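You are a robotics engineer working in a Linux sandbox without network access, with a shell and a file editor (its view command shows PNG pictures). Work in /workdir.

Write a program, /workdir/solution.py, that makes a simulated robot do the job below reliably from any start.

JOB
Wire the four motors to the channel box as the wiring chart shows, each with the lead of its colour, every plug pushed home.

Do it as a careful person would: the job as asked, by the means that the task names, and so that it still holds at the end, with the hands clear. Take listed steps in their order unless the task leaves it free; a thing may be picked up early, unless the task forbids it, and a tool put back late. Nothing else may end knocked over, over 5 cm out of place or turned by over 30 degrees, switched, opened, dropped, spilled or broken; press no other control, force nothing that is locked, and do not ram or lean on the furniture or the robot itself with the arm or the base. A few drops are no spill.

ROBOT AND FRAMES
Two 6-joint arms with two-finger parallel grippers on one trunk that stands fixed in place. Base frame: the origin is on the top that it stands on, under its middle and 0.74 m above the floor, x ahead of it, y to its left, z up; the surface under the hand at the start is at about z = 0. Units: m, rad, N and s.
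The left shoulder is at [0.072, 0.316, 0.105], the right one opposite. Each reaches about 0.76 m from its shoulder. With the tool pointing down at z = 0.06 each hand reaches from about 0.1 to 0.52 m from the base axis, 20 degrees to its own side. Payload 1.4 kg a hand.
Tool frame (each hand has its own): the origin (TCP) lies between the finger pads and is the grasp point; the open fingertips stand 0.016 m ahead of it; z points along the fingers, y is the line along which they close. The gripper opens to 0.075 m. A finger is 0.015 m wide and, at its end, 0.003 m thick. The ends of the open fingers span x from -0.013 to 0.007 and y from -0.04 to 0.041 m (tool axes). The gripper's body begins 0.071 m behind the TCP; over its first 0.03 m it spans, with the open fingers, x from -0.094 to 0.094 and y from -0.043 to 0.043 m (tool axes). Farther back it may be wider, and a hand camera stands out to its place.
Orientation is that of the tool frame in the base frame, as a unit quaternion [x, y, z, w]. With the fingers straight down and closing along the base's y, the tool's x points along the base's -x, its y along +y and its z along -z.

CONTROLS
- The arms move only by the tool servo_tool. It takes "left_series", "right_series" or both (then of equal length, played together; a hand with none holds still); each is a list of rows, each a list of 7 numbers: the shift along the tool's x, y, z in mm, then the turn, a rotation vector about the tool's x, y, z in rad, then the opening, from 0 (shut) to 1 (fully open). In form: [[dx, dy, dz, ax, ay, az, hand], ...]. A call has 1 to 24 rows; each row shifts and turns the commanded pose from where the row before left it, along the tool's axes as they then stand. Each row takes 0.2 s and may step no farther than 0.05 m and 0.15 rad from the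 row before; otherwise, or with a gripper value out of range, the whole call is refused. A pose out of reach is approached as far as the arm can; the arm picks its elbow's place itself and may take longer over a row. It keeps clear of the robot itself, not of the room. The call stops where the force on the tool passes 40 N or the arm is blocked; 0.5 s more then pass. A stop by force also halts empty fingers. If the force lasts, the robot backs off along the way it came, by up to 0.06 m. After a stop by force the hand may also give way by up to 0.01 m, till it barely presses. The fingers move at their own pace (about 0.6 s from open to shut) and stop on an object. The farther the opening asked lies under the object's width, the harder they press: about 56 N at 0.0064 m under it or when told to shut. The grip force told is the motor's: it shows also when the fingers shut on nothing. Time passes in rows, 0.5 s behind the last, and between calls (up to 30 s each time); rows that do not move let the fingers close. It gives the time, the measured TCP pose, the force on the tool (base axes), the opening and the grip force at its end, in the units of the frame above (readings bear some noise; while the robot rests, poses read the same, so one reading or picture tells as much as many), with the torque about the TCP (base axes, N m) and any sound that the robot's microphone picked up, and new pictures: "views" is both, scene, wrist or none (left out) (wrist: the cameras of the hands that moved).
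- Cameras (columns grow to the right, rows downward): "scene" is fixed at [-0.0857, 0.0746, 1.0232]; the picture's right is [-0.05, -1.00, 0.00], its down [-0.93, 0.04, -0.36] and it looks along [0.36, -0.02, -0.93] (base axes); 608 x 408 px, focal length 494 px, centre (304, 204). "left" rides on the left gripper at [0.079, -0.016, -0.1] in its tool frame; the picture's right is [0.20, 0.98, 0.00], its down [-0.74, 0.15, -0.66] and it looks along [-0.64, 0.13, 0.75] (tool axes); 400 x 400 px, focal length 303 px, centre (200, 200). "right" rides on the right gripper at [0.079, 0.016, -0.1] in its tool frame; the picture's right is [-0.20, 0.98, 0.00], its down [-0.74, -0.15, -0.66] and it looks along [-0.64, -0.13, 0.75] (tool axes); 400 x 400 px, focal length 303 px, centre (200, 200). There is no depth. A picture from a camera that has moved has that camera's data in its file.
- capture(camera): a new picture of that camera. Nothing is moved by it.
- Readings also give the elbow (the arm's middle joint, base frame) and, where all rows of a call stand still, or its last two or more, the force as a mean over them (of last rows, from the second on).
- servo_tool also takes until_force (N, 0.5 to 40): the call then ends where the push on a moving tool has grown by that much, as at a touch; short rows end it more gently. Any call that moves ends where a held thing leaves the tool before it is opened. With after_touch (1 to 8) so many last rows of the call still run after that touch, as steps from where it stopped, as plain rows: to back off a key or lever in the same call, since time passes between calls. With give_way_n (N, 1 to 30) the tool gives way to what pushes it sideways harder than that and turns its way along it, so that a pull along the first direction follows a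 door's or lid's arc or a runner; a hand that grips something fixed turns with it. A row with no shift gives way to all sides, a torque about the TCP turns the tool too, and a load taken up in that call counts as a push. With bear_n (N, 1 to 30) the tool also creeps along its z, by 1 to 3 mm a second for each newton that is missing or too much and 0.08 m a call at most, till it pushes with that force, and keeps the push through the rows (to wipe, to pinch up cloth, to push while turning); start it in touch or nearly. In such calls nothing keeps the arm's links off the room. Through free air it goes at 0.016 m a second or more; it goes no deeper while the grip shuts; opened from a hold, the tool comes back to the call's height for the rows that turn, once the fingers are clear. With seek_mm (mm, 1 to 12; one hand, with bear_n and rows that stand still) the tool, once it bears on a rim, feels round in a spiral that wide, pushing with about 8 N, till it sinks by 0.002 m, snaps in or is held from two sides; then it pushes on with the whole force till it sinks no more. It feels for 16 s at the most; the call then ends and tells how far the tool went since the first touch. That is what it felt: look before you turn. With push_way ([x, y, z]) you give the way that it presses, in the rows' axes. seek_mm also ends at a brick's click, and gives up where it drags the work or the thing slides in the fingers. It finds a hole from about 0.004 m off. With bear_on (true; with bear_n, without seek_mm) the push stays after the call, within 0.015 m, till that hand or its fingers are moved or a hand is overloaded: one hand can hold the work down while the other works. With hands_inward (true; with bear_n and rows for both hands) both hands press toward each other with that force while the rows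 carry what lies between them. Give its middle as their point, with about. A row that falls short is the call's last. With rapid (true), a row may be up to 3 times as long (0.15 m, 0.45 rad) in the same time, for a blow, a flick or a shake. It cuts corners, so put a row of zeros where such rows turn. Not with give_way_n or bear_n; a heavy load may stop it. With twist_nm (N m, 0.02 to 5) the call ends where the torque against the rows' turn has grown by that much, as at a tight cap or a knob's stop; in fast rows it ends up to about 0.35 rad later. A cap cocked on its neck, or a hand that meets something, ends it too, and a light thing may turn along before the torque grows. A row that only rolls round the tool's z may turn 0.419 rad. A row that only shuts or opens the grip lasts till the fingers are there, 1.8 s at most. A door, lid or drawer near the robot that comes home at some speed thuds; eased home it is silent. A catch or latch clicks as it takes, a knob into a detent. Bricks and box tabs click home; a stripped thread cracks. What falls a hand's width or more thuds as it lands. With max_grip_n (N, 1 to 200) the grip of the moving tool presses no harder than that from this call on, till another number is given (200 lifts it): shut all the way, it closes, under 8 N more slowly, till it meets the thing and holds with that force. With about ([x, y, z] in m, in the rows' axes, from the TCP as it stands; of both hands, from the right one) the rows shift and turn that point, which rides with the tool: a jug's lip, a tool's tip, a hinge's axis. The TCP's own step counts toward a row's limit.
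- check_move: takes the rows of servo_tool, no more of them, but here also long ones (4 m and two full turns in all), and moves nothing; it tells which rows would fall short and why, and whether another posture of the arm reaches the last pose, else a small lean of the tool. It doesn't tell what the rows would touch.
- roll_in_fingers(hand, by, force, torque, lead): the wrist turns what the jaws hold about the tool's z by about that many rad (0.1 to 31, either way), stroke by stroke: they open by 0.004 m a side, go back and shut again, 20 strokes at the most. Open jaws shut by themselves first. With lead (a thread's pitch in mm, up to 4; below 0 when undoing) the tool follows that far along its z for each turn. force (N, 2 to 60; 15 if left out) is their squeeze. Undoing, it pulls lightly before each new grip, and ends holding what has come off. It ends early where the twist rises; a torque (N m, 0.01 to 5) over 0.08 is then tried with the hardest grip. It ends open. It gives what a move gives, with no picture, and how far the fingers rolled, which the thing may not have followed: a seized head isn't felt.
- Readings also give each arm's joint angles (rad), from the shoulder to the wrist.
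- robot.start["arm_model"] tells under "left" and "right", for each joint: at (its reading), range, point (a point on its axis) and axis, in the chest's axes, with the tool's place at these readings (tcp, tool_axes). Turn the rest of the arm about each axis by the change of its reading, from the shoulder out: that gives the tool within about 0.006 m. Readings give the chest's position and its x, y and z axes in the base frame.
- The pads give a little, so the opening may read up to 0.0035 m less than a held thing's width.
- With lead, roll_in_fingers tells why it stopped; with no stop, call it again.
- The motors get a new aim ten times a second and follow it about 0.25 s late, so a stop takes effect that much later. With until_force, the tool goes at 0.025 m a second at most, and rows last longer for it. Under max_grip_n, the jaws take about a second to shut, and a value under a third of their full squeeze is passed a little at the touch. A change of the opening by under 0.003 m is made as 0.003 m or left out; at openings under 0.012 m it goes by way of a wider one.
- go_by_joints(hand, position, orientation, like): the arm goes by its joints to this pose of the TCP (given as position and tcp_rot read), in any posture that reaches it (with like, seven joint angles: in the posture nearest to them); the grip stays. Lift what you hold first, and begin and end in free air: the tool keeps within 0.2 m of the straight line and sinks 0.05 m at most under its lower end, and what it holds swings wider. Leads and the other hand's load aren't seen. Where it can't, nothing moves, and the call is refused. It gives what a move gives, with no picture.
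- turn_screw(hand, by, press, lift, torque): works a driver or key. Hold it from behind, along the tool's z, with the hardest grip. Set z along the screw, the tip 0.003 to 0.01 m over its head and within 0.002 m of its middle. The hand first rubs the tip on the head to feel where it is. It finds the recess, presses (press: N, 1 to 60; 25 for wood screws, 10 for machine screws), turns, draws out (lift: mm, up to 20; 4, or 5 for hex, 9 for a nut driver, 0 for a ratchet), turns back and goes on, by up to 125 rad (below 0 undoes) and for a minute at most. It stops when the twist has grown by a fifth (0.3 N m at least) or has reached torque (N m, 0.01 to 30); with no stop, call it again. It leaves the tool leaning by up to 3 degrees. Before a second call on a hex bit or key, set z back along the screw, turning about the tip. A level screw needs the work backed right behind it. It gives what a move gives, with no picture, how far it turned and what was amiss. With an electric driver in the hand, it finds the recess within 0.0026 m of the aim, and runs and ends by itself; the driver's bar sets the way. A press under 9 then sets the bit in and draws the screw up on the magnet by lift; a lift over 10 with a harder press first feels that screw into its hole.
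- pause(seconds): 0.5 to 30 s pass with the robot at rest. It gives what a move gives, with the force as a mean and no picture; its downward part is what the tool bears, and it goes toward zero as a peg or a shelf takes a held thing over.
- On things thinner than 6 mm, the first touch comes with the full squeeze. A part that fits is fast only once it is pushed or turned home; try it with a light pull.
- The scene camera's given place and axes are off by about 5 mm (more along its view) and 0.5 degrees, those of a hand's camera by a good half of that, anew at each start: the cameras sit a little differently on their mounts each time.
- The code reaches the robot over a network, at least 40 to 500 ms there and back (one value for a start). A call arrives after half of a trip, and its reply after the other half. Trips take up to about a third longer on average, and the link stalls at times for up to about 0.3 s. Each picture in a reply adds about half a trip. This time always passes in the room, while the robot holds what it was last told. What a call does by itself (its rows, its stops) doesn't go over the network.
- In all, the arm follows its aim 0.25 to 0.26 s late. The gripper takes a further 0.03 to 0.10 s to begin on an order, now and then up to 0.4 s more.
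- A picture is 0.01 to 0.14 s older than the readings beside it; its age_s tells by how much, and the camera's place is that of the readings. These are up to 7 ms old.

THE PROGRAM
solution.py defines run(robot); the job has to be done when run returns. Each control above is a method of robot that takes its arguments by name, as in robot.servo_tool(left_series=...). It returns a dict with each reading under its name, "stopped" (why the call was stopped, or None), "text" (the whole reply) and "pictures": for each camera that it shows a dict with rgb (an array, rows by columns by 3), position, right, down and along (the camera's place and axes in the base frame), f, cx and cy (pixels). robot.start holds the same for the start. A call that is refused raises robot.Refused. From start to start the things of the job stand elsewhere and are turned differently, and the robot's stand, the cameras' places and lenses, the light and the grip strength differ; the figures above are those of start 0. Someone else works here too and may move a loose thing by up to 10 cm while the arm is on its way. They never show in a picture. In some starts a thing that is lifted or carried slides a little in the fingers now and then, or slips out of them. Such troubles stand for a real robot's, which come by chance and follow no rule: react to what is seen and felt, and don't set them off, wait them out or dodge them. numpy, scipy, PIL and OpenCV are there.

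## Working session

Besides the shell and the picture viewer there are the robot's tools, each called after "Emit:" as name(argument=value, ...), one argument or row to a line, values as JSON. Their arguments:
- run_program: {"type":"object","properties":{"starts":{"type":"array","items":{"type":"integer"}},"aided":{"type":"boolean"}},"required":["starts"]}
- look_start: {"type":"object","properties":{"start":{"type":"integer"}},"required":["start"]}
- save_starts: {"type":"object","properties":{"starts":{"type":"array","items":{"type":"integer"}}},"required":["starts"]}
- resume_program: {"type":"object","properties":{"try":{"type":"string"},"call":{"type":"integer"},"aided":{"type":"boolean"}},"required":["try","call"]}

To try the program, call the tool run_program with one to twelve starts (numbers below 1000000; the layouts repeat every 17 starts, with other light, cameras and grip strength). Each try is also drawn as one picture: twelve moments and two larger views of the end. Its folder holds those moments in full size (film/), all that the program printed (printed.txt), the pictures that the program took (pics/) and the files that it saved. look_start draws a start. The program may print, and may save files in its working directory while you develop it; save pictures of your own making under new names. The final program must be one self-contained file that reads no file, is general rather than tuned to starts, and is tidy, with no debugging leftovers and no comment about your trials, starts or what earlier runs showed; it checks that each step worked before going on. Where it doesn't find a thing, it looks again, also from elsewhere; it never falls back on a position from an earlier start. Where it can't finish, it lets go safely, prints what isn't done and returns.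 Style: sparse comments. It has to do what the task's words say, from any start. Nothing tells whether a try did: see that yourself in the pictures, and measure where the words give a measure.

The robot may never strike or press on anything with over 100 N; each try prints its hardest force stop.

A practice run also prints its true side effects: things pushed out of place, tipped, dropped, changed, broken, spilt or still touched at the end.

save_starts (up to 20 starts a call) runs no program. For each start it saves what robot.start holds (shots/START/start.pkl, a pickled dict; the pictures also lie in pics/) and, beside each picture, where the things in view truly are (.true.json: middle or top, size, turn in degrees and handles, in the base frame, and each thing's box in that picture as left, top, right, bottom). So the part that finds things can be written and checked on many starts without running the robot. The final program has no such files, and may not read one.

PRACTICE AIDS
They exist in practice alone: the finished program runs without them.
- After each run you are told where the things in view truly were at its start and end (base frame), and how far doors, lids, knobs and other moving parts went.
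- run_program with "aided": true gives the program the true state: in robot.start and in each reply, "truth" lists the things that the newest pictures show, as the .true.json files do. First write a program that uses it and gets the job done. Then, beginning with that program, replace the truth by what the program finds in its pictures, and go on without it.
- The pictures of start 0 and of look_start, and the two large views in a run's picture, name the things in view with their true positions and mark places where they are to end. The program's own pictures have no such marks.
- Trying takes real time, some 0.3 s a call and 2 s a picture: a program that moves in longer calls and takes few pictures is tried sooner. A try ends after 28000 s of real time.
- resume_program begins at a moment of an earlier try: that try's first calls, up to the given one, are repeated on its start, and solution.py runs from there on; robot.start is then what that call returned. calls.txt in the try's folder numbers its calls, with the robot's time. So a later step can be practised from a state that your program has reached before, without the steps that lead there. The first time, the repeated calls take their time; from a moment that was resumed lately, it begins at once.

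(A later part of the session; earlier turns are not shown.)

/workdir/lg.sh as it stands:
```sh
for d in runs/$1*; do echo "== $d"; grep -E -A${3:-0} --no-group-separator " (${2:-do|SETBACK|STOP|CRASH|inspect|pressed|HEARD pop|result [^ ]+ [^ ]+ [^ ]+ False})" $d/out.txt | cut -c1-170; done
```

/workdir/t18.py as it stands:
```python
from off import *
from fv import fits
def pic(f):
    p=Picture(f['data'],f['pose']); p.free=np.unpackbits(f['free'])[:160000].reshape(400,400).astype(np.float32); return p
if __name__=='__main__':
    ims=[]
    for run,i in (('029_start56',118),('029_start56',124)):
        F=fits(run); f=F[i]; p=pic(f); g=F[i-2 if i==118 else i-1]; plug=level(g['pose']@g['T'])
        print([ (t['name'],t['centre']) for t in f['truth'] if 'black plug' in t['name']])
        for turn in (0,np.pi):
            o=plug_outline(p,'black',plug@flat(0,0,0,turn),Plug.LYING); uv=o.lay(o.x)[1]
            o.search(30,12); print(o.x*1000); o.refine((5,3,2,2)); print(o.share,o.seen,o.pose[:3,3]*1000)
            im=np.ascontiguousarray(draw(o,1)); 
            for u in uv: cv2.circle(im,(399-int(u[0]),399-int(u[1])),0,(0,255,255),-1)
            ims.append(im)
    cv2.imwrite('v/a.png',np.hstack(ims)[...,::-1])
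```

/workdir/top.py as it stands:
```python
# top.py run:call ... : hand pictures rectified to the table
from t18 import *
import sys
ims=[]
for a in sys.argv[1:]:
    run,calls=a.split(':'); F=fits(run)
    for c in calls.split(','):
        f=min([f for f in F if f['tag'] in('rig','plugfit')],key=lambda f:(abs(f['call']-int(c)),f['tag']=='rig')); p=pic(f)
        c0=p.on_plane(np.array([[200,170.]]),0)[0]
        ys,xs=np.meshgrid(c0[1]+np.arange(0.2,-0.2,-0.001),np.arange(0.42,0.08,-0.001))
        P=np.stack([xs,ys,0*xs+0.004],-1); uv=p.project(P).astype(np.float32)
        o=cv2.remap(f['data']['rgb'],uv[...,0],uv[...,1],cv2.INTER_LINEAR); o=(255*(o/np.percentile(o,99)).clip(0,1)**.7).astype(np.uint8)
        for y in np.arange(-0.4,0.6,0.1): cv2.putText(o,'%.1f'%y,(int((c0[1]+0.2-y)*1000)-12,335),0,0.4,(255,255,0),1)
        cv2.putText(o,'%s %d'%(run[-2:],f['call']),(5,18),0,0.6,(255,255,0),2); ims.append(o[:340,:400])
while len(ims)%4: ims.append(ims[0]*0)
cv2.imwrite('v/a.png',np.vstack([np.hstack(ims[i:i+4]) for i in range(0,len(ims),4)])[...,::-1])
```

Emit:
run_program(
  starts=[17,22,27,31,21,45],
  aided=true,
)

```text
start 17: the program ran to its end; ended at 480 s after 320 calls; force stops 1, the hardest at 40 N; side effects: none; picture: runs/032_start17/film.png
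truly, at the start (base frame, m): blue lead middle [0.21, 0.286, 0.01]; blue plug middle [0.198, 0.395, 0.006], turned 18.0 degrees; blue plug middle [0.238, 0.394, 0.006], turned 6.0 degrees; red lead middle [0.278, -0.017, 0.006]; red plug middle [0.26, 0.091, 0.006], turned 23.0 degrees; red plug middle [0.3, 0.091, 0.006], turned 6.0 degrees; green lead middle [0.315, 0.312, 0.01]; green plug middle [0.275, 0.413, 0.006], turned 34.0 degrees; green plug middle [0.314, 0.423, 0.006], turned 21.0 degrees; black lead middle [0.267, -0.091, 0.009]; black plug middle [0.239, 0.016, 0.006], turned 26.0 degrees; black plug middle [0.279, 0.018, 0.006], turned 12.0 degrees; teal club t-shirt middle [0.319, -0.431, 0.032], its own corners (two of the hem, then the upper outer ends) [[0.315, -0.352, 0.001], [0.323, -0.424, 0.001], [0.221, -0.48, 0.001], [0.396, -0.376, 0.001]], the middle of its top edge [0.297, -0.515, 0.005], 20% lying open; motor test rig middle [0.441, 0.091, 0.045], turned -91.0 degrees; wiring chart middle [0.601, 0.108, 0.133], turned -90.0 degrees
truly, at the end (base frame, m): blue lead middle [0.21, 0.286, 0.01]; blue plug middle [0.198, 0.395, 0.006], turned 18.0 degrees; blue plug middle [0.238, 0.394, 0.006], turned 6.0 degrees; red lead middle [0.29, 0.008, 0.017]; red plug middle [0.384, 0.111, 0.028], turned 87.0 degrees; red plug middle [0.381, -0.113, 0.028], turned 26.0 degrees; green lead middle [0.315, 0.312, 0.01]; green plug middle [0.275, 0.413, 0.006], turned 34.0 degrees; green plug middle [0.314, 0.423, 0.006], turned 21.0 degrees; black lead middle [0.276, -0.005, 0.014]; black plug middle [0.384, 0.032, 0.028], turned -91.0 degrees; black plug middle [0.382, -0.038, 0.028], turned 13.0 degrees; teal club t-shirt middle [0.319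, -0.431, 0.032], its own corners (two of the hem, then the upper outer ends) [[0.315, -0.352, 0.001], [0.323, -0.424, 0.001], [0.221, -0.48, 0.001], [0.396, -0.376, 0.001]], the middle of its top edge [0.297, -0.515, 0.005], 20% lying open; motor test rig middle [0.441, 0.091, 0.045], turned -91.0 degrees
Setback: the black plug is not where it was.
Not done: no plug is in FAN, LEFT, 1, 3.

start 22: the program ran to its end; ended at 451 s after 276 calls; force stops 0; side effects: none; picture: runs/032_start22/film.png
truly, at the start (base frame, m): blue lead middle [0.159, 0.289, 0.01]; blue plug middle [0.148, 0.398, 0.006], turned 18.0 degrees; red lead middle [0.228, -0.039, 0.005]; red plug middle [0.209, 0.07, 0.006], turned 20.0 degrees; red plug middle [0.249, 0.07, 0.006], turned 9.0 degrees; green lead middle [0.283, 0.279, 0.01]; black lead middle [0.199, -0.123, 0.009]; black plug middle [0.136, -0.033, 0.006], turned 46.0 degrees; black plug middle [0.173, -0.016, 0.006], turned 50.0 degrees; motor test rig middle [0.388, 0.134, 0.045], turned -89.0 degrees; wiring chart middle [0.55, 0.142, 0.133], turned -90.0 degrees; teal club t-shirt middle [0.269, -0.431, 0.032], its own corners (two of the hem, then the upper outer ends) [[0.265, -0.352, 0.001], [0.273, -0.424, 0.001], [0.171, -0.48, 0.001], [0.346, -0.376, 0.001]], the middle of its top edge [0.247, -0.515, 0.005], 20% lying open
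truly, at the end (base frame, m): blue lead middle [0.159, 0.289, 0.01]; blue plug middle [0.188, 0.396, 0.006], turned 5.0 degrees; red lead middle [0.241, 0.039, 0.013]; red plug middle [0.332, 0.153, 0.028], turned -131.0 degrees; red plug middle [0.335, -0.072, 0.028], turned 66.0 degrees; green lead middle [0.283, 0.279, 0.01]; green plug middle [0.246, 0.382, 0.006], turned 32.0 degrees; green plug middle [0.285, 0.39, 0.006], turned 19.0 degrees; black lead middle [0.225, 0.034, 0.018]; black plug middle [0.333, 0.073, 0.028], turned -89.0 degrees; black plug middle [0.333, 0.003, 0.027], turned -90.0 degrees; teal club t-shirt middle [0.269, -0.431, 0.032], its own corners (two of the hem, then the upper outer ends) [[0.265, -0.352, 0.001], [0.273, -0.424, 0.001], [0.171, -0.48, 0.001], [0.346, -0.376, 0.001]], the middle of its top edge [0.247, -0.515, 0.005], 20% lying open; motor test rig middle [0.388, 0.134, 0.045], turned -89.0 degrees; wiring chart middle [0.55, 0.142, 0.133], turned -90.0 degrees
Not done: no plug is in FAN, LEFT, 1, 3.

start 27: the program ran to its end; ended at 525 s after 373 calls; force stops 0; side effects: none; picture: runs/032_start27/film.png
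truly, at the start (base frame, m): blue lead middle [0.225, 0.346, 0.01]; blue plug middle [0.197, 0.452, 0.006], turned 27.0 degrees; blue plug middle [0.236, 0.457, 0.006], turned 15.0 degrees; red lead middle [0.273, 0.012, 0.01]; red plug middle [0.259, 0.12, 0.006], turned 19.0 degrees; red plug middle [0.299, 0.12, 0.006], turned 9.0 degrees; green lead middle [0.308, 0.296, 0.01]; green plug middle [0.296, 0.405, 0.006], turned 18.0 degrees; green plug middle [0.336, 0.403, 0.006], turned 5.0 degrees; black lead middle [0.269, -0.068, 0.01]; black plug middle [0.238, 0.038, 0.006], turned 29.0 degrees; black plug middle [0.278, 0.043, 0.006], turned 0.0 degrees; motor test rig middle [0.439, 0.174, 0.045], turned -91.0 degrees; teal club t-shirt middle [0.319, -0.381, 0.032], its own corners (two of the hem, then the upper outer ends) [[0.315, -0.302, 0.001], [0.323, -0.374, 0.001], [0.221, -0.43, 0.001], [0.396, -0.326, 0.001]], the middle of its top edge [0.297, -0.465, 0.005], 20% lying open; wiring chart middle [0.608, 0.184, 0.133], turned -87.0 degrees
truly, at the end (base frame, m): blue lead middle [0.225, 0.346, 0.01]; blue plug middle [0.197, 0.452, 0.006], turned 27.0 degrees; blue plug middle [0.236, 0.457, 0.006], turned 15.0 degrees; red lead middle [0.289, 0.086, 0.016]; red plug middle [0.384, 0.195, 0.028], turned -90.0 degrees; red plug middle [0.381, -0.03, 0.028], turned 84.0 degrees; green lead middle [0.308, 0.296, 0.01]; green plug middle [0.296, 0.405, 0.006], turned 18.0 degrees; green plug middle [0.336, 0.403, 0.006], turned 5.0 degrees; black lead middle [0.282, 0.085, 0.022]; black plug middle [0.382, 0.045, 0.028], turned -90.0 degrees; black plug middle [0.383, 0.115, 0.028], turned 89.0 degrees; teal club t-shirt middle [0.319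, -0.381, 0.032], its own corners (two of the hem, then the upper outer ends) [[0.315, -0.302, 0.001], [0.323, -0.374, 0.001], [0.221, -0.43, 0.001], [0.396, -0.326, 0.001]], the middle of its top edge [0.297, -0.465, 0.005], 20% lying open; motor test rig middle [0.439, 0.174, 0.045], turned -91.0 degrees; wiring chart middle [0.608, 0.184, 0.133], turned -87.0 degrees
Setback: the black plug is not where it was.
Not done: no plug is in FAN, LEFT, 1, 3.

start 31: the program ran to its end; ended at 441 s after 299 calls; force stops 0; side effects: none; picture: runs/032_start31/film.png
truly, at the start (base frame, m): red lead middle [0.278, -0.039, 0.005]; red plug middle [0.259, 0.07, 0.006], turned 19.0 degrees; red plug middle [0.299, 0.07, 0.006], turned 7.0 degrees; green lead middle [0.289, 0.24, 0.01]; green plug middle [0.314, 0.348, 0.006], turned 7.0 degrees; black lead middle [0.256, -0.123, 0.01]; black plug middle [0.186, -0.038, 0.006], turned 51.0 degrees; black plug middle [0.221, -0.018, 0.006], turned 53.0 degrees; teal club t-shirt middle [0.319, -0.431, 0.032], its own corners (two of the hem, then the upper outer ends) [[0.315, -0.352, 0.001], [0.323, -0.424, 0.001], [0.221, -0.48, 0.001], [0.396, -0.376, 0.001]], the middle of its top edge [0.297, -0.515, 0.005], 20% lying open; motor test rig middle [0.442, 0.053, 0.045], turned -91.0 degrees; wiring chart middle [0.6, 0.1, 0.133], turned -90.0 degrees
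truly, at the end (base frame, m): blue lead middle [0.212, 0.291, 0.01]; blue plug middle [0.196, 0.399, 0.006], turned 20.0 degrees; blue plug middle [0.236, 0.399, 0.006], turned 8.0 degrees; red lead middle [0.292, -0.037, 0.013]; red plug middle [0.386, 0.073, 0.028], turned 80.0 degrees; red plug middle [0.383, -0.151, 0.028], turned 81.0 degrees; green lead middle [0.289, 0.24, 0.01]; green plug middle [0.274, 0.348, 0.006], turned 20.0 degrees; green plug middle [0.314, 0.348, 0.006], turned 7.0 degrees; black lead middle [0.277, -0.04, 0.018]; black plug middle [0.385, -0.007, 0.028], turned -90.0 degrees; black plug middle [0.384, -0.077, 0.028], turned -90.0 degrees; teal club t-shirt middle [0.319, -0.431, 0.032], its own corners (two of the hem, then the upper outer ends) [[0.315, -0.352, 0.001], [0.323, -0.424, 0.001], [0.221, -0.48, 0.001], [0.396, -0.376, 0.001]], the middle of its top edge [0.297, -0.515, 0.005], 20% lying open; motor test rig middle [0.442, 0.053, 0.045], turned -91.0 degrees
Not done: no plug is in FAN, LEFT, 1, 3.

start 21: the program ran to its end; ended at 861 s after 605 calls; force stops 0; side effects: none; picture: runs/032_start21/film.png
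truly, at the start (base frame, m): blue lead middle [0.217, 0.401, 0.01]; blue plug middle [0.202, 0.51, 0.006], turned 20.0 degrees; blue plug middle [0.241, 0.51, 0.006], turned 8.0 degrees; red lead middle [0.32, 0.003, 0.006]; red plug middle [0.248, 0.086, 0.008], turned 34.0 degrees; red plug middle [0.279, 0.105, 0.006], turned -21.0 degrees; green lead middle [0.294, 0.376, 0.01]; green plug middle [0.283, 0.485, 0.006], turned 17.0 degrees; green plug middle [0.323, 0.483, 0.006], turned 5.0 degrees; black lead middle [0.285, 0.076, 0.005]; black plug middle [0.245, 0.179, 0.006], turned -76.0 degrees; black plug middle [0.284, 0.187, 0.006], turned -9.0 degrees; teal club t-shirt middle [0.319, -0.331, 0.032], its own corners (two of the hem, then the upper outer ends) [[0.315, -0.252, 0.001], [0.323, -0.324, 0.001], [0.221, -0.38, 0.001], [0.396, -0.276, 0.001]], the middle of its top edge [0.297, -0.415, 0.005], 20% lying open; motor test rig middle [0.445, 0.2, 0.045], turned -90.0 degrees; wiring chart middle [0.6, 0.2, 0.133], turned -90.0 degrees
truly, at the end (base frame, m): blue lead middle [0.283, 0.295, 0.016]; blue plug middle [0.391, 0.33, 0.028], turned -90.0 degrees; blue plug middle [0.391, 0.26, 0.028], turned 32.0 degrees; red lead middle [0.23, 0.193, 0.004]; red plug middle [0.248, 0.091, 0.009], turned -136.0 degrees; red plug middle [0.126, 0.192, 0.006], turned 123.0 degrees; green lead middle [0.297, 0.292, 0.016]; green plug middle [0.391, 0.405, 0.028], turned 57.0 degrees; green plug middle [0.39, 0.18, 0.028], turned 79.0 degrees; black lead middle [0.287, 0.112, 0.022]; black plug middle [0.39, 0.07, 0.028], turned 90.0 degrees; black plug middle [0.39, 0.14, 0.028], turned 90.0 degrees; motor test rig middle [0.446, 0.2, 0.045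], turned -90.0 degrees; wiring chart middle [0.6, 0.2, 0.133], turned -90.0 degrees
Setback: a cord holds the black plug back.
Setback: the arm was stopped.
Setback: the arm was stopped on its way.
Setback: the arm was stopped on its way.
Setback: the arm was stopped on its way.
Setback: the arm was stopped on its way.
Setback: the arm was stopped on its way.
Setback: the arm was stopped on its way.
Setback: the arm was stopped on its way.
Setback: the arm was stopped on its way.
Setback: the arm was stopped on its way.
Setback: the arm was stopped on its way.
Setback: the arm was stopped on its way.
Setback: the arm was stopped on its way.
Setback: the arm was stopped on its way.
Setback: the arm was stopped on its way.
Setback: the arm was stopped on its way.
Setback: the arm was stopped on its way.
Setback: the arm was stopped on its way.
Setback: the arm was stopped on its way.
Setback: the arm was stopped on its way.
Setback: the arm was stopped on its way.
Setback: the arm was stopped on its way.
Setback: the arm was stopped on its way.
Setback: the arm was stopped on its way.
Setback: the arm was stopped on its way.
Setback: the arm was stopped on its way.
Setback: the arm was stopped on its way.
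Setback: the arm was stopped on its way.
Setback: the arm was stopped on its way.
Setback: the arm was stopped on its way.
Setback: the arm was stopped on its way.
Setback: the arm was stopped on its way.
Setback: the arm was stopped on its way.
The right hand could not be parked: the arm was stopped on its way.
Not done: no plug is in 2, WINCH.

start 45: the program ran to its end; ended at 529 s after 341 calls; force stops 0; side effects: none; picture: runs/032_start45/film.png
truly, at the start (base frame, m): blue lead middle [0.217, 0.351, 0.01]; blue plug middle [0.201, 0.46, 0.006], turned 20.0 degrees; blue plug middle [0.241, 0.46, 0.006], turned 8.0 degrees; red lead middle [0.286, -0.038, 0.01]; red plug middle [0.261, 0.069, 0.006], turned 25.0 degrees; red plug middle [0.3, 0.072, 0.006], turned 13.0 degrees; green lead middle [0.281, 0.36, 0.01]; green plug middle [0.284, 0.47, 0.006], turned 10.0 degrees; green plug middle [0.324, 0.463, 0.006], turned -2.0 degrees; black lead middle [0.207, -0.015, 0.01]; black plug middle [0.188, 0.093, 0.006], turned 22.0 degrees; black plug middle [0.228, 0.094, 0.006], turned 9.0 degrees; teal club t-shirt middle [0.319, -0.381, 0.032], its own corners (two of the hem, then the upper outer ends) [[0.315, -0.302, 0.001], [0.323, -0.374, 0.001], [0.221, -0.43, 0.001], [0.396, -0.326, 0.001]], the middle of its top edge [0.297, -0.465, 0.005], 20% lying open; motor test rig middle [0.434, 0.134, 0.045], turned -91.0 degrees
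truly, at the end (base frame, m): blue lead middle [0.217, 0.351, 0.01]; blue plug middle [0.201, 0.46, 0.006], turned 20.0 degrees; blue plug middle [0.241, 0.46, 0.006], turned 8.0 degrees; red lead middle [0.285, 0.037, 0.018]; red plug middle [0.379, 0.155, 0.028], turned -91.0 degrees; red plug middle [0.374, -0.07, 0.028], turned 87.0 degrees; green lead middle [0.281, 0.36, 0.01]; green plug middle [0.284, 0.47, 0.006], turned 10.0 degrees; green plug middle [0.324, 0.463, 0.006], turned -2.0 degrees; black lead middle [0.27, 0.045, 0.014]; black plug middle [0.377, 0.075, 0.028], turned -91.0 degrees; black plug middle [0.376, 0.005, 0.028], turned -26.0 degrees; teal club t-shirt middle [0.319, -0.381, 0.032], its own corners (two of the hem, then the upper outer ends) [[0.315, -0.302, 0.001], [0.323, -0.374, 0.001], [0.221, -0.43, 0.001], [0.396, -0.326, 0.001]], the middle of its top edge [0.297, -0.465, 0.005], 20% lying open; motor test rig middle [0.435, 0.134, 0.045], turned -91.0 degrees; wiring chart middle [0.595, 0.232, 0.133], turned -90.0 degrees
Not done: no plug is in FAN, LEFT, 1, 3.
```

```bash
cd /workdir; sh lg.sh 032 "do|SETBACK|STOP|CRASH|place|roll|HEARD pop|result"| cut -c1-110
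```

```text
== runs/032_start17
24 52 do red WINCH right [292.3 96.7] 91.35
26 58 place [139.8 -4.8] 123.1 7.977
74 114 roll 0
100 148 result WINCH [0.000 0.000] True err red right [0.4 0.4 -0.8] [0.361 0.279 0.014] seated [0.4 0.4 -0.8]
104 157 do red 2 right [164.9 -49.6] 94.57
113 172 STOP stopped in row 1 (right hand): the force on the tool passed its limit at 40 N (the readings are f
113 172 roll 0
148 218 result 2 [0.000 0.000] True err red right [-1.3 0.5 0.8] [-0.3 0.5 0.9] seated [-1.1 0.2 0.9] held [-1
152 227 do black RIGHT right [232.1 23.2] 101.8
154 232 place [165.8 117.9] 111.6 5.595
162 244 SETBACK the black plug is not where it was
166 256 do black RIGHT right [261.1 54.0] 108.6
168 260 place [165.3 118.2] 111.6 5.6
221 323 roll 0
243 352 result RIGHT [0.000 0.000] False held [-3.3 -0.2 -0.6] [0.0 2.8 -0.0]
263 384 result RIGHT [0.000 0.000] True err black right [-3.4 0.9 -1.7] [-0.182 0.548 0.241] seated [2.2 1.0 -
267 392 do black 4 left [245.5 33.5] 52.78
289 430 roll 0
314 463 result 4 [0.000 0.000] True err black left [2.3 0.0 -1.1] [0.445 0.129 -0.461] seated [2.3 0.1 -1.1] h
== runs/032_start21
24 52 do black RIGHT right [287.5 193.3] 103.8
27 62 place [220.3 225.3] 108 3.817
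53 104 SETBACK a cord holds the black plug back
66 122 do black RIGHT right [236.4 188.1] 111.5
69 133 place [220.5 225.2] 107.9 3.851
113 192 roll 0
135 223 result RIGHT [0.000 0.000] False held [-2.0 -0.1 -0.7] [-0.063 0.075 -0.098]
158 259 result RIGHT [0.000 0.000] False held [-2.1 -0.1 -0.8] [-0.119 0.417 -0.104]
178 292 result RIGHT [0.0 1.5] True err black right [0.316 0.057 -0.502] [-0.0 1.1 0.4] seated [0.7 -0.1 -0.1]
183 304 do black 4 left [248.8 199.2] 72.14
192 321 roll 0
224 368 result 4 [0.000 0.000] True err black left [1.4 0.4 -0.8] [0.074 0.569 -0.267] seated [2.0 0.4 -0.8] h
228 377 do green 3 left [315.9 486.0] 87.87
230 382 place [319.6 381.8] 96.7 19.78
273 434 roll 0
297 466 result 3 [0.000 0.000] True err green left [0.518 0.204 0.003] [-0.050 0.184 -0.141] seated [0.519 0.1
301 475 do green FAN left [299.9 342.1] 66.23
311 491 roll 0
341 532 result FAN [0.000 0.000] True err green left [0.013 0.208 0.361] [0.330 0.342 0.246] seated [-0.194 0.
345 541 do blue 1 left [234.6 520.3] 90.95
347 546 place [296.7 517.8] 96.32 3.611
388 596 roll 0
412 628 result 1 [0.000 0.000] True err blue left [0.266 -0.048 -0.203] [-0.119 0.392 -0.212] seated [0.104 0.
416 637 do blue LEFT left [259.2 474.3] 77.62
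426 652 roll 0
457 692 result LEFT [0.000 0.000] True err blue left [2.1 0.6 -0.9] [0.313 0.551 0.017] seated [1.8 0.6 -0.6] 
465 708 do red WINCH right [123.8 193.6] -149.9 1 to [220.2 107.2] -49.39
471 723 STOP ["right hand out of reach, approached as far as the arm can: row 4 (row 4: the arm would meet the
471 723 SETBACK the arm was stopped
475 733 do red WINCH right [123.6 193.7] -150 1 to [220.2 107.3] -49.39
477 742 STOP ['right hand out of reach, approached as far as the arm can: row 19 (row 19: the arm would meet t
477 742 SETBACK the arm was stopped on its way
478 743 STOP ['right hand out of reach, approached as far as the arm can: row 2 (row 2: the arm would meet the
479 744 STOP ['right hand out of reach, approached as far as the arm can: row 1 (row 1: the arm would meet the
480 745 STOP ['right hand out of reach, approached as far as the arm can: row 2 (row 2: the arm would meet the
481 746 STOP ['right hand out of reach, approached as far as the arm can: row 1 (row 1: the arm would meet the
481 746 SETBACK the arm was stopped on its way
482 748 STOP ['right hand out of reach, approached as far as the arm can: row 2 (row 2: the arm would meet the
483 748 STOP ['right hand out of reach, approached as far as the arm can: row 1 (row 1: the arm would meet the
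484 750 STOP ['right hand out of reach, approached as far as the arm can: row 2 (row 2: the arm would meet the
485 750 STOP ['right hand out of reach, approached as far as the arm can: row 1 (row 1: the arm would meet the
485 750 SETBACK the arm was stopped on its way
486 751 STOP ['right hand out of reach, approached as far as the arm can: row 1 (row 1: the arm would meet the
487 752 STOP ['right hand out of reach, approached as far as the arm can: row 1 (row 1: the arm would meet the
488 753 STOP ['right hand out of reach, approached as far as the arm can: row 1 (row 1: the arm would meet the
489 754 STOP ['right hand out of reach, approached as far as the arm can: row 1 (row 1: the arm would meet the
489 754 SETBACK the arm was stopped on its way
490 755 STOP ['right hand out of reach, approached as far as the arm can: row 1 (row 1: the arm would meet the
491 756 STOP ['right hand out of reach, approached as far as the arm can: row 1 (row 1: the arm would meet the
492 757 STOP ['right hand out of reach, approached as far as the arm can: row 1 (row 1: the arm would meet the
493 758 STOP ['right hand out of reach, approached as far as the arm can: row 1 (row 1: the arm would meet the
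493 758 SETBACK the arm was stopped on its way
494 759 STOP ['right hand out of reach, approached as far as the arm can: row 1 (row 1: the arm would meet the
495 760 STOP ['right hand out of reach, approached as far as the arm can: row 1 (row 1: the arm would meet the
496 761 STOP ['right hand out of reach, approached as far as the arm can: row 1 (row 1: the arm would meet the
497 762 STOP ['right hand out of reach, approached as far as the arm can: row 1 (row 1: the arm would meet the
497 762 SETBACK the arm was stopped on its way
498 763 STOP ['right hand out of reach, approached as far as the arm can: row 1 (row 1: the arm would meet the
499 764 STOP ['right hand out of reach, approached as far as the arm can: row 1 (row 1: the arm would meet the
500 764 STOP ['right hand out of reach, approached as far as the arm can: row 1 (row 1: the arm would meet the
501 765 STOP ['right hand out of reach, approached as far as the arm can: row 1 (row 1: the arm would meet the
501 765 SETBACK the arm was stopped on its way
502 766 STOP ['right hand out of reach, approached as far as the arm can: row 1 (row 1: the arm would meet the
503 767 STOP ['right hand out of reach, approached as far as the arm can: row 1 (row 1: the arm would meet the
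504 768 STOP ['right hand out of reach, approached as far as the arm can: row 1 (row 1: the arm would meet the
505 769 STOP ['right hand out of reach, approached as far as the arm can: row 1 (row 1: the arm would meet the
505 769 SETBACK the arm was stopped on its way
506 770 STOP ['right hand out of reach, approached as far as the arm can: row 1 (row 1: the arm would meet the
507 771 STOP ['right hand out of reach, approached as far as the arm can: row 1 (row 1: the arm would meet the
508 772 STOP ['right hand out of reach, approached as far as the arm can: row 1 (row 1: the arm would meet the
509 773 STOP ['right hand out of reach, approached as far as the arm can: row 1 (row 1: the arm would meet the
509 773 SETBACK the arm was stopped on its way
510 774 STOP ['right hand out of reach, approached as far as the arm can: row 1 (row 1: the arm would meet the
511 774 STOP ['right hand out of reach, approached as far as the arm can: row 1 (row 1: the arm would meet the
512 775 STOP ['right hand out of reach, approached as far as the arm can: row 1 (row 1: the arm would meet the
513 776 STOP ['right hand out of reach, approached as far as the arm can: row 1 (row 1: the arm would meet the
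513 776 SETBACK the arm was stopped on its way
514 777 STOP ['right hand out of reach, approached as far as the arm can: row 1 (row 1: the arm would meet the
515 778 STOP ['right hand out of reach, approached as far as the arm can: row 1 (row 1: the arm would meet the
516 779 STOP ['right hand out of reach, approached as far as the arm can: row 1 (row 1: the arm would meet the
517 780 STOP ['right hand out of reach, approached as far as the arm can: row 1 (row 1: the arm would meet the
517 780 SETBACK the arm was stopped on its way
518 781 STOP ['right hand out of reach, approached as far as the arm can: row 1 (row 1: the arm would meet the
519 782 STOP ['right hand out of reach, approached as far as the arm can: row 1 (row 1: the arm would meet the
520 783 STOP ['right hand out of reach, approached as far as the arm can: row 1 (row 1: the arm would meet the
521 784 STOP ['right hand out of reach, approached as far as the arm can: row 1 (row 1: the arm would meet the
521 784 SETBACK the arm was stopped on its way
522 784 STOP ['right hand out of reach, approached as far as the arm can: row 1 (row 1: the arm would meet the
523 785 STOP ['right hand out of reach, approached as far as the arm can: row 1 (row 1: the arm would meet the
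524 786 STOP ['right hand out of reach, approached as far as the arm can: row 1 (row 1: the arm would meet the
525 787 STOP ['right hand out of reach, approached as far as the arm can: row 1 (row 1: the arm would meet the
525 787 SETBACK the arm was stopped on its way
526 788 STOP ['right hand out of reach, approached as far as the arm can: row 1 (row 1: the arm would meet the
527 789 STOP ['right hand out of reach, approached as far as the arm can: row 1 (row 1: the arm would meet the
528 790 STOP ['right hand out of reach, approached as far as the arm can: row 1 (row 1: the arm would meet the
529 791 STOP ['right hand out of reach, approached as far as the arm can: row 1 (row 1: the arm would meet the
529 791 SETBACK the arm was stopped on its way
530 792 STOP ['right hand out of reach, approached as far as the arm can: row 1 (row 1: the arm would meet the
531 793 STOP ['right hand out of reach, approached as far as the arm can: row 1 (row 1: the arm would meet the
532 794 STOP ['right hand out of reach, approached as far as the arm can: row 1 (row 1: the arm would meet the
533 795 STOP ['right hand out of reach, approached as far as the arm can: row 1 (row 1: the arm would meet the
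533 795 SETBACK the arm was stopped on its way
534 796 STOP ['right hand out of reach, approached as far as the arm can: row 1 (row 1: the arm would meet the
535 796 STOP ['right hand out of reach, approached as far as the arm can: row 1 (row 1: the arm would meet the
536 797 STOP ['right hand out of reach, approached as far as the arm can: row 1 (row 1: the arm would meet the
537 798 STOP ['right hand out of reach, approached as far as the arm can: row 1 (row 1: the arm would meet the
537 798 SETBACK the arm was stopped on its way
538 799 STOP ['right hand out of reach, approached as far as the arm can: row 1 (row 1: the arm would meet the
539 800 STOP ['right hand out of reach, approached as far as the arm can: row 1 (row 1: the arm would meet the
540 801 STOP ['right hand out of reach, approached as far as the arm can: row 1 (row 1: the arm would meet the
541 802 STOP ['right hand out of reach, approached as far as the arm can: row 1 (row 1: the arm would meet the
541 802 SETBACK the arm was stopped on its way
542 803 STOP ['right hand out of reach, approached as far as the arm can: row 1 (row 1: the arm would meet the
543 804 STOP ['right hand out of reach, approached as far as the arm can: row 1 (row 1: the arm would meet the
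544 805 STOP ['right hand out of reach, approached as far as the arm can: row 1 (row 1: the arm would meet the
545 806 STOP ['right hand out of reach, approached as far as the arm can: row 1 (row 1: the arm would meet the
545 806 SETBACK the arm was stopped on its way
546 807 STOP ['right hand out of reach, approached as far as the arm can: row 1 (row 1: the arm would meet the
547 808 STOP ['right hand out of reach, approached as far as the arm can: row 1 (row 1: the arm would meet the
548 808 STOP ['right hand out of reach, approached as far as the arm can: row 1 (row 1: the arm would meet the
549 809 STOP ['right hand out of reach, approached as far as the arm can: row 1 (row 1: the arm would meet the
549 809 SETBACK the arm was stopped on its way
550 810 STOP ['right hand out of reach, approached as far as the arm can: row 1 (row 1: the arm would meet the
551 811 STOP ['right hand out of reach, approached as far as the arm can: row 1 (row 1: the arm would meet the
552 812 STOP ['right hand out of reach, approached as far as the arm can: row 1 (row 1: the arm would meet the
553 813 STOP ['right hand out of reach, approached as far as the arm can: row 1 (row 1: the arm would meet the
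553 813 SETBACK the arm was stopped on its way
554 814 STOP ['right hand out of reach, approached as far as the arm can: row 1 (row 1: the arm would meet the
555 815 STOP ['right hand out of reach, approached as far as the arm can: row 1 (row 1: the arm would meet the
556 816 STOP ['right hand out of reach, approached as far as the arm can: row 1 (row 1: the arm would meet the
557 817 STOP ['right hand out of reach, approached as far as the arm can: row 1 (row 1: the arm would meet the
557 817 SETBACK the arm was stopped on its way
558 818 STOP ['right hand out of reach, approached as far as the arm can: row 1 (row 1: the arm would meet the
559 818 STOP ['right hand out of reach, approached as far as the arm can: row 1 (row 1: the arm would meet the
560 819 STOP ['right hand out of reach, approached as far as the arm can: row 1 (row 1: the arm would meet the
561 820 STOP ['right hand out of reach, approached as far as the arm can: row 1 (row 1: the arm would meet the
561 820 SETBACK the arm was stopped on its way
562 821 STOP ['right hand out of reach, approached as far as the arm can: row 1 (row 1: the arm would meet the
563 822 STOP ['right hand out of reach, approached as far as the arm can: row 1 (row 1: the arm would meet the
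564 823 STOP ['right hand out of reach, approached as far as the arm can: row 1 (row 1: the arm would meet the
565 824 STOP ['right hand out of reach, approached as far as the arm can: row 1 (row 1: the arm would meet the
565 824 SETBACK the arm was stopped on its way
566 825 STOP ['right hand out of reach, approached as far as the arm can: row 1 (row 1: the arm would meet the
567 826 STOP ['right hand out of reach, approached as far as the arm can: row 1 (row 1: the arm would meet the
568 827 STOP ['right hand out of reach, approached as far as the arm can: row 1 (row 1: the arm would meet the
569 828 STOP ['right hand out of reach, approached as far as the arm can: row 1 (row 1: the arm would meet the
569 828 SETBACK the arm was stopped on its way
570 829 STOP ['right hand out of reach, approached as far as the arm can: row 1 (row 1: the arm would meet the
571 830 STOP ['right hand out of reach, approached as far as the arm can: row 1 (row 1: the arm would meet the
572 830 STOP ['right hand out of reach, approached as far as the arm can: row 1 (row 1: the arm would meet the
573 831 STOP ['right hand out of reach, approached as far as the arm can: row 1 (row 1: the arm would meet the
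573 831 SETBACK the arm was stopped on its way
574 832 STOP ['right hand out of reach, approached as far as the arm can: row 1 (row 1: the arm would meet the
575 833 STOP ['right hand out of reach, approached as far as the arm can: row 1 (row 1: the arm would meet the
576 834 STOP ['right hand out of reach, approached as far as the arm can: row 1 (row 1: the arm would meet the
577 835 STOP ['right hand out of reach, approached as far as the arm can: row 1 (row 1: the arm would meet the
577 835 SETBACK the arm was stopped on its way
578 836 STOP ['right hand out of reach, approached as far as the arm can: row 1 (row 1: the arm would meet the
579 837 STOP ['right hand out of reach, approached as far as the arm can: row 1 (row 1: the arm would meet the
580 838 STOP ['right hand out of reach, approached as far as the arm can: row 1 (row 1: the arm would meet the
581 839 STOP ['right hand out of reach, approached as far as the arm can: row 1 (row 1: the arm would meet the
581 839 SETBACK the arm was stopped on its way
582 840 STOP ['right hand out of reach, approached as far as the arm can: row 1 (row 1: the arm would meet the
583 841 STOP ['right hand out of reach, approached as far as the arm can: row 1 (row 1: the arm would meet the
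584 842 STOP ['right hand out of reach, approached as far as the arm can: row 1 (row 1: the arm would meet the
585 842 STOP ['right hand out of reach, approached as far as the arm can: row 1 (row 1: the arm would meet the
585 842 SETBACK the arm was stopped on its way
586 843 STOP ['right hand out of reach, approached as far as the arm can: row 1 (row 1: the arm would meet the
587 844 STOP ['right hand out of reach, approached as far as the arm can: row 1 (row 1: the arm would meet the
588 845 STOP ['right hand out of reach, approached as far as the arm can: row 1 (row 1: the arm would meet the
589 846 STOP ['right hand out of reach, approached as far as the arm can: row 1 (row 1: the arm would meet the
589 846 SETBACK the arm was stopped on its way
590 847 STOP ['right hand out of reach, approached as far as the arm can: row 1 (row 1: the arm would meet the
591 848 STOP ['right hand out of reach, approached as far as the arm can: row 1 (row 1: the arm would meet the
592 849 STOP ['right hand out of reach, approached as far as the arm can: row 1 (row 1: the arm would meet the
593 850 STOP ['right hand out of reach, approached as far as the arm can: row 1 (row 1: the arm would meet the
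593 850 SETBACK the arm was stopped on its way
594 851 STOP ['right hand out of reach, approached as far as the arm can: row 1 (row 1: the arm would meet the
595 852 STOP ['right hand out of reach, approached as far as the arm can: row 1 (row 1: the arm would meet the
596 853 STOP ['right hand out of reach, approached as far as the arm can: row 1 (row 1: the arm would meet the
597 854 STOP ['right hand out of reach, approached as far as the arm can: row 1 (row 1: the arm would meet the
597 854 SETBACK the arm was stopped on its way
598 854 STOP ['right hand out of reach, approached as far as the arm can: row 1 (row 1: the arm would meet the
599 855 STOP ['right hand out of reach, approached as far as the arm can: row 1 (row 1: the arm would meet the
600 856 STOP ['right hand out of reach, approached as far as the arm can: row 1 (row 1: the arm would meet the
601 857 STOP ['right hand out of reach, approached as far as the arm can: row 1 (row 1: the arm would meet the
601 857 SETBACK the arm was stopped on its way
602 858 STOP ['right hand out of reach, approached as far as the arm can: row 1 (row 1: the arm would meet the
603 859 STOP ['right hand out of reach, approached as far as the arm can: row 1 (row 1: the arm would meet the
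604 860 STOP ['right hand out of reach, approached as far as the arm can: row 1 (row 1: the arm would meet the
605 861 STOP ['right hand out of reach, approached as far as the arm can: row 1 (row 1: the arm would meet the
== runs/032_start22
25 70 do red WINCH right [250.1 76.3] 89.72
27 75 place [232.7 144.0] 102.1 2.983
71 130 roll 0
100 175 result WINCH [0.000 0.000] True err red right [0.397 0.481 -0.442] [-0.0 0.7 0.1] seated [0.308 0.508 
104 184 do black RIGHT right [203.9 88.9] 126.8
106 189 place [133.0 115.4] 119.5 5.027
152 249 roll 0
177 284 result RIGHT [0.000 0.000] True err black right [1.3 0.7 -1.2] [0.117 0.572 0.349] seated [1.5 0.6 -1.
181 294 do red 2 left [323.4 41.5] 28.35
194 320 roll 0
219 355 result 2 [0.000 0.000] True err red left [2.4 -0.0 -0.5] [-0.1 0.6 -0.7] seated [2.5 0.3 -0.3] held [1
224 368 do black 4 right [153.7 44.2] 105.5
233 384 roll 0
271 437 result 4 [0.000 0.000] True err black right [2.6 0.4 -1.6] [-0.1 0.7 0.0] seated [2.8 0.4 -1.4] held [
== runs/032_start27
24 48 do red WINCH right [281.7 119.2] 88.69
26 53 place [188.2 163.4] 99.58 4.766
70 101 roll 0
97 135 result WINCH [0.000 0.000] True err red right [0.385 0.474 -0.271] [0.023 0.331 0.458] seated [-0.037 0
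103 146 do red 2 right [165.0 81.4] 82.87
112 159 roll 0.3
155 214 result 2 [0.000 0.000] False held [-1.6 0.2 -0.5] [-0.020 0.504 0.082]
178 247 result 2 [0.000 0.000] False held [-1.7 0.1 -0.5] [-0.059 0.100 0.043]
191 267 result 2 [0.0 1.5] False held [-1.9 0.1 -0.5] [0.032 -0.060 0.047]
210 295 result 2 [0.0 -1.5] True err red right [0.054 0.369 0.094] [-0.4 0.7 0.6] seated [-0.089 0.089 0.398] 
214 304 do black RIGHT right [215.0 82.7] 153
217 313 place [154.3 199.7] 110.8 5.853
221 324 SETBACK the black plug is not where it was
223 329 do black RIGHT right [211.5 52.3] 141.5
226 338 place [154.1 199.5] 110.8 5.867
291 415 roll 0
316 446 result RIGHT [0.000 0.000] True err black right [-2.6 0.8 0.7] [-0.1 0.9 0.4] seated [-2.2 0.6 1.1] he
320 454 do black 4 right [136.2 149.6] 110.5
330 469 roll 0
368 513 result 4 [0.000 0.000] True err black right [2.2 0.5 -1.3] [-0.6 0.9 0.3] seated [2.5 0.5 -1.0] held [
== runs/032_start31
24 53 do red WINCH right [309.8 72.9] 91.36
26 59 place [307.9 102.1] 96.16 14.46
74 116 roll 0
99 149 result WINCH [0.000 0.000] True err red right [0.233 0.459 -0.174] [0.2 0.9 0.3] seated [0.117 0.299 0.
103 158 do black RIGHT right [254.1 90.7] 136.1
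105 162 place [201.1 97.6] 107.5 5.081
155 221 roll 0
182 256 result RIGHT [0.000 0.000] True err black right [2.1 0.7 -1.0] [-0.1 0.8 0.4] seated [2.3 0.5 -0.8] he
186 265 do red 2 left [376.8 64.6] 55.14
196 286 roll 0
225 324 result 2 [0.000 0.000] True err red left [0.420 -0.181 0.122] [0.317 0.323 -0.345] seated [0.249 -0.04
230 337 do black 4 right [200.5 6.8] 100.2
243 357 roll 0
274 397 result 4 [0.000 0.000] False held [-2.2 -0.1 -0.6] [0.0 1.3 -0.1]
294 429 result 4 [0.000 0.000] True err black right [3.8 0.8 -1.6] [-0.0 0.8 0.1] seated [3.9 0.8 -1.2] held [
== runs/032_start45
24 54 do red WINCH right [307.1 73.2] 95.74
26 60 place [298.0 183.4] 93.69 4.403
70 114 roll 0
96 150 result WINCH [0.000 0.000] True err red right [0.5 0.3 -0.6] [0.375 0.420 0.303] seated [0.396 0.176 -0
100 160 do red 2 right [266.2 90.5] 90.14
110 176 roll 0.15
146 226 result 2 [0.000 0.000] False held [-0.8 -0.0 -0.2] [-0.0 1.0 0.3]
171 267 result 2 [0.000 0.000] False held [-0.7 -0.0 -0.2] [0.1 0.9 0.2]
191 299 result 2 [0.0 1.5] True err red right [-0.595 0.158 0.132] [-0.4 1.0 0.3] seated [-0.596 0.004 0.492] 
195 308 do black RIGHT right [236.6 97.5] 90.37
198 318 place [230.5 181.2] 99.49 3.679
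242 376 roll 0
267 410 result RIGHT [0.000 0.000] True err black right [1.3 0.7 -1.0] [-0.3 1.1 0.3] seated [1.3 0.6 -0.5] he
275 426 do black 4 right [216.0 88.3] 86.67
284 440 roll 0
318 488 result 4 [0.000 0.000] False held [0.172 -0.009 -0.138] [-0.1 -0.6 -0.1]
336 516 result 4 [0.000 0.000] True err black right [1.4 0.5 -1.2] [-0.0 1.0 0.0] seated [1.6 0.5 -0.8] held [
```

```bash
cd /workdir; cat > lg.sh <<'F'
for d in runs/$1*; do echo "== $d"; grep -E -A${3:-0} --no-group-separator " (${2:-do|SETBACK|STOP|CRASH|inspect|pressed|HEARD pop|result [^ ]+ [^ ]+ [^ ]+ False})" $d/out.txt | cut -c1-${W:-130} | head -${N:-40}; done
F
python top.py 032_start17:104,152,166,267 032_start22:104,181,224,275 032_start31:103,186,230,298 032_start21:66,183,465,475
```

```text
(no output)
```

View /workdir/v/a.png

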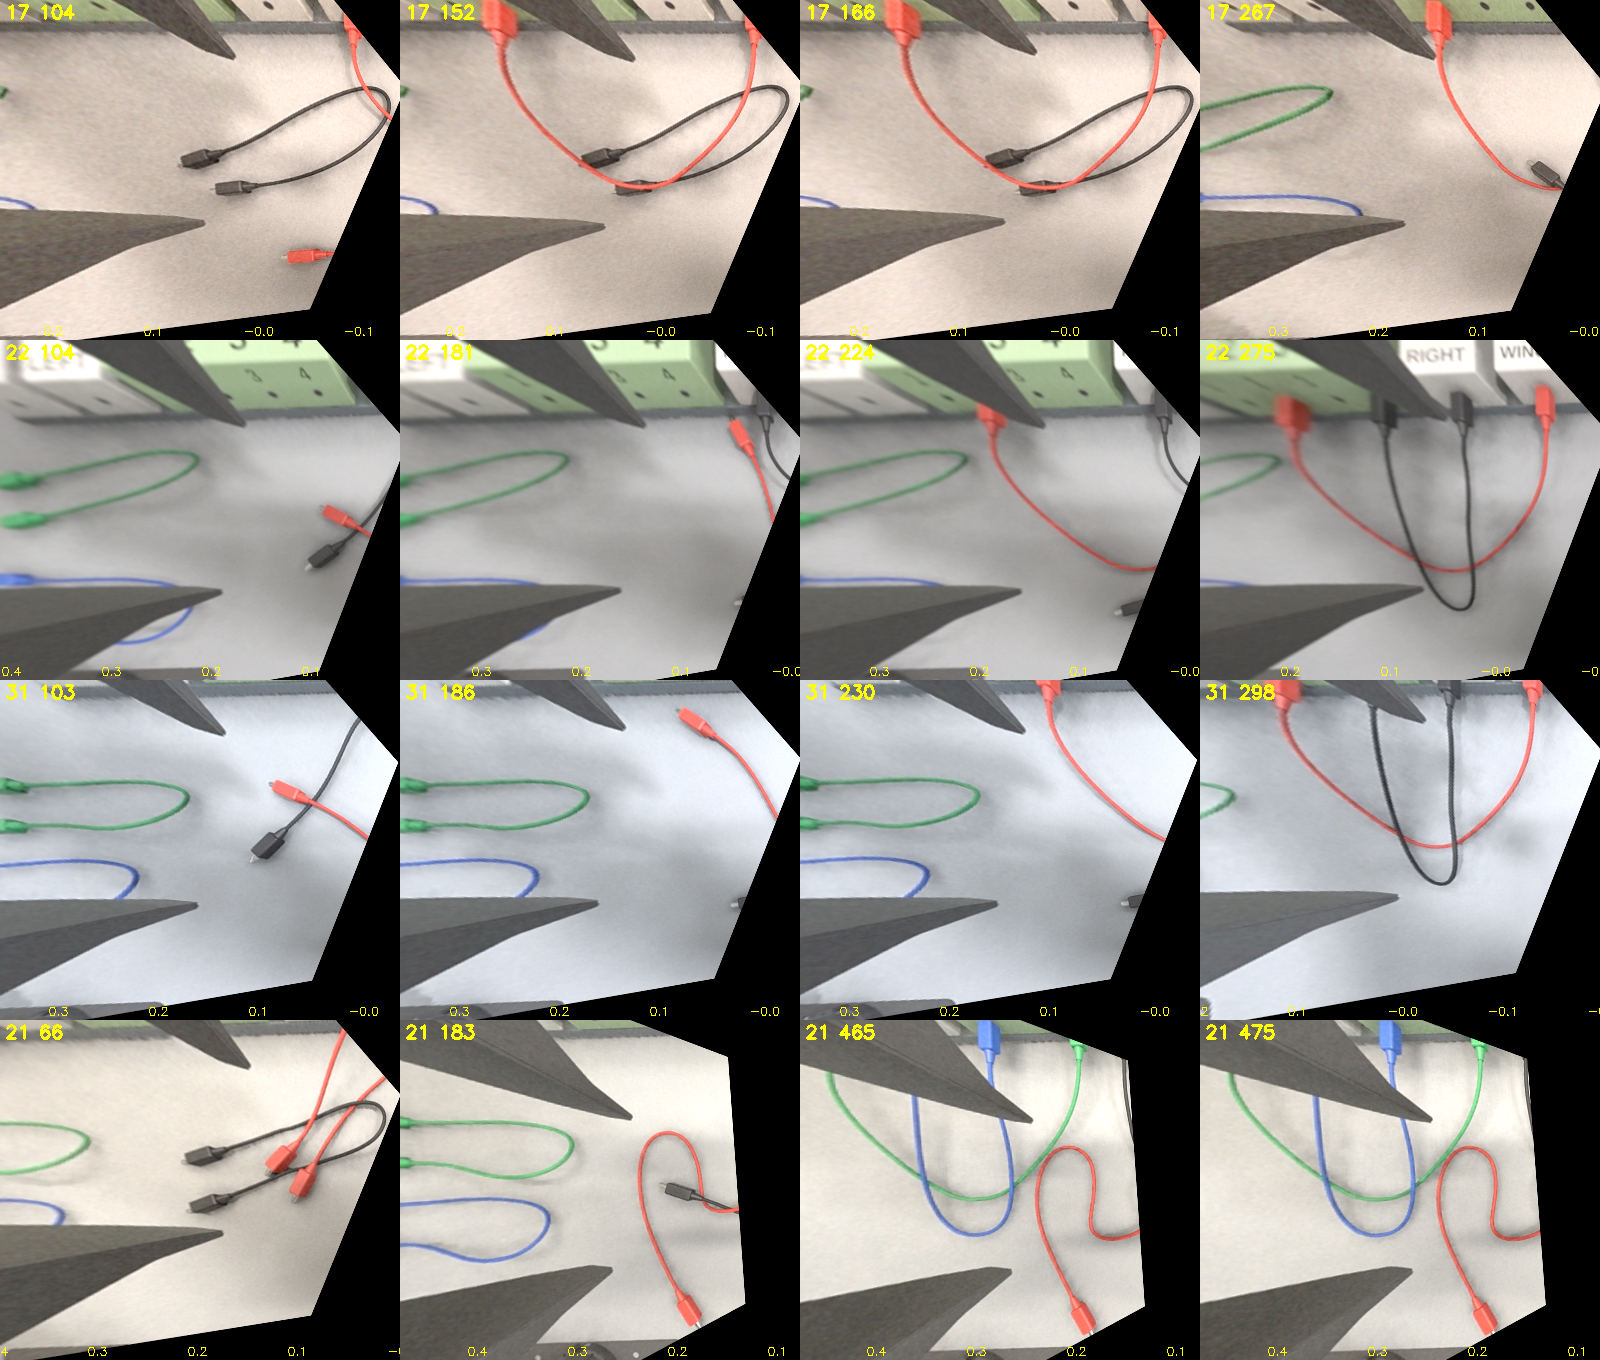

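```bash
cd /workdir; awk '$1>=105 && $1<=116' runs/032_start17/out.txt | cut -c1-200 | grep -v option; grep -A12 -E "^--- 113 " runs/032_start17/replies.txt | cut -c1-260; grep -E "^LAG (10[7-9]|11[0-5]) " runs/032_start17/replies.txt; awk '$1>=36 && $1<=53 && $3=="haul"' runs/032_start21/out.txt | cut -c1-60 | tr '\n' ';'; echo; for s in 17 22 27 31 21 45; do grep haul runs/032_start$s/out.txt | awk '{print $NF}' | sort -n | awk '{a[NR]=$1}END{print a[int(NR/2)],a[int(NR*0.9)],a[NR-1],a[NR]}'; done
```

```text
106 163 plugfit #34 share 0.97 seen 77 bloom 0.04 x [2.5 0.4 0.9] [-1.4 -1.4 -0.3] red [164.3 -47.1 6.7]
108 166 aim #35 share 0.97 seen 76 bloom 0.22 x [-1.1  1.2 -0.5] [-1.4 -1.   0. ] red False [163.1 -48.3 8.0]
110 169 touch 19.86 1.513
111 170 touch 19.76 0.101
112 171 aim #36 share 0.94 seen 70 bloom 0.29 x [-1.3 -1.6 -0.3] [-0.2 -0.8 -0.1] red False [164.8 -49.5 8.0]
112 171 miss 2.509 [0.4 0.4 2.4] -0.06757 -0
113 172 STOP stopped in row 1 (right hand): the force on the tool passed its limit at 40 N (the readings are from after the stop); the commanded pose is now the measured one
113 172 gap 11
113 172 roll 0
114 174 haul [166.6 -54.4 48.7] 6.761
115 175 haul [167.2 -55.3 73.5] 6.467
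116 176 haul [174.3 -50.3 67.9] 4.3
--- 113 servo_tool {'right_series': 2}
clock: 172.3
left_position: [0.2602, 0.4567, 0.1805]
left_tcp_rot: [-0.362, 0.911, 0.042, 0.194]
left_force: [-0.1, 0.1, 0.1]
left_mean force: [-0.55, -0.84, 0.02]
left_wrist_torque: [0.01, 0.0, 0.02]
left_finger_gap: 0.075
left_grasp_force: 0.0
left_joint angles: [-0.703, -0.246, 0.0, 1.826, 1.162, 1.525, 0.059]
left_elbow: [0.0261, 0.271, 0.3612]
right_position: [0.167, -0.0585, 0.0218]
right_tcp_rot: [0.694, -0.664, -0.209, -0.181]
LAG 107 right q [1.04, -0.24, 2.43, 0.49, 1.26, -0.5] lag [4.0, 12.0, 16.0, -26.0, -21.0, 6.0]
LAG 108 right q [1.04, -0.24, 2.43, 0.49, 1.26, -0.5] lag [4.0, 12.0, 16.0, -26.0, -21.0, 7.0]
LAG 109 right q [1.03, -0.22, 2.48, 0.42, 1.26, -0.51] lag [2.0, 16.0, 16.0, -30.0, 1.0, -8.0]
LAG 110 right q [1.03, -0.22, 2.48, 0.41, 1.27, -0.5] lag [0.0, 16.0, 21.0, -35.0, 1.0, -12.0]
LAG 111 right q [1.03, -0.22, 2.48, 0.41, 1.27, -0.51] lag [1.0, 22.0, 30.0, -49.0, 1.0, -11.0]
LAG 112 right q [1.03, -0.22, 2.48, 0.41, 1.27, -0.51] lag [1.0, 22.0, 30.0, -49.0, 1.0, -11.0]
LAG 113 right q [1.03, -0.22, 2.49, 0.41, 1.25, -0.5] lag [0.0, 0.0, 0.0, 0.0, 0.0, 0.0]
LAG 114 right q [1.03, -0.26, 2.4, 0.51, 1.25, -0.51] lag [-2.0, -19.0, -14.0, 39.0, 0.0, 1.0]
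LAG 115 right q [1.03, -0.3, 2.32, 0.62, 1.25, -0.51] lag [-2.0, -18.0, -14.0, 38.0, 5.0, 14.0]
44 92 haul [289.1 184.5 38.0] 9.885;45 93 haul [290.5 187.8 66.5] 7.559;46 94 haul [290.2 187.9 92.7] 6.202;47 95 haul [291.8 189.9 119.6] 7.852;48 96 haul [287.7 182.4 132.8] 11.1;49 98 haul [286.2 180.9 154.9] 13.12;50 99 haul [288.0 182.0 178.2] 13.48;51 100 haul [286.5 181.6 200.8] 14.78;52 101 haul [287.5 182.3 219.1] 20.13;
4.98 8.854 13.29 13.76
4.272 7.908 10.81 11.45
4.648 9.915 14.08 15.15
4.251 6.612 8.212 8.882
3.935 8.779 16.07 20.13
3.769 6.636 12.02 12.39
```

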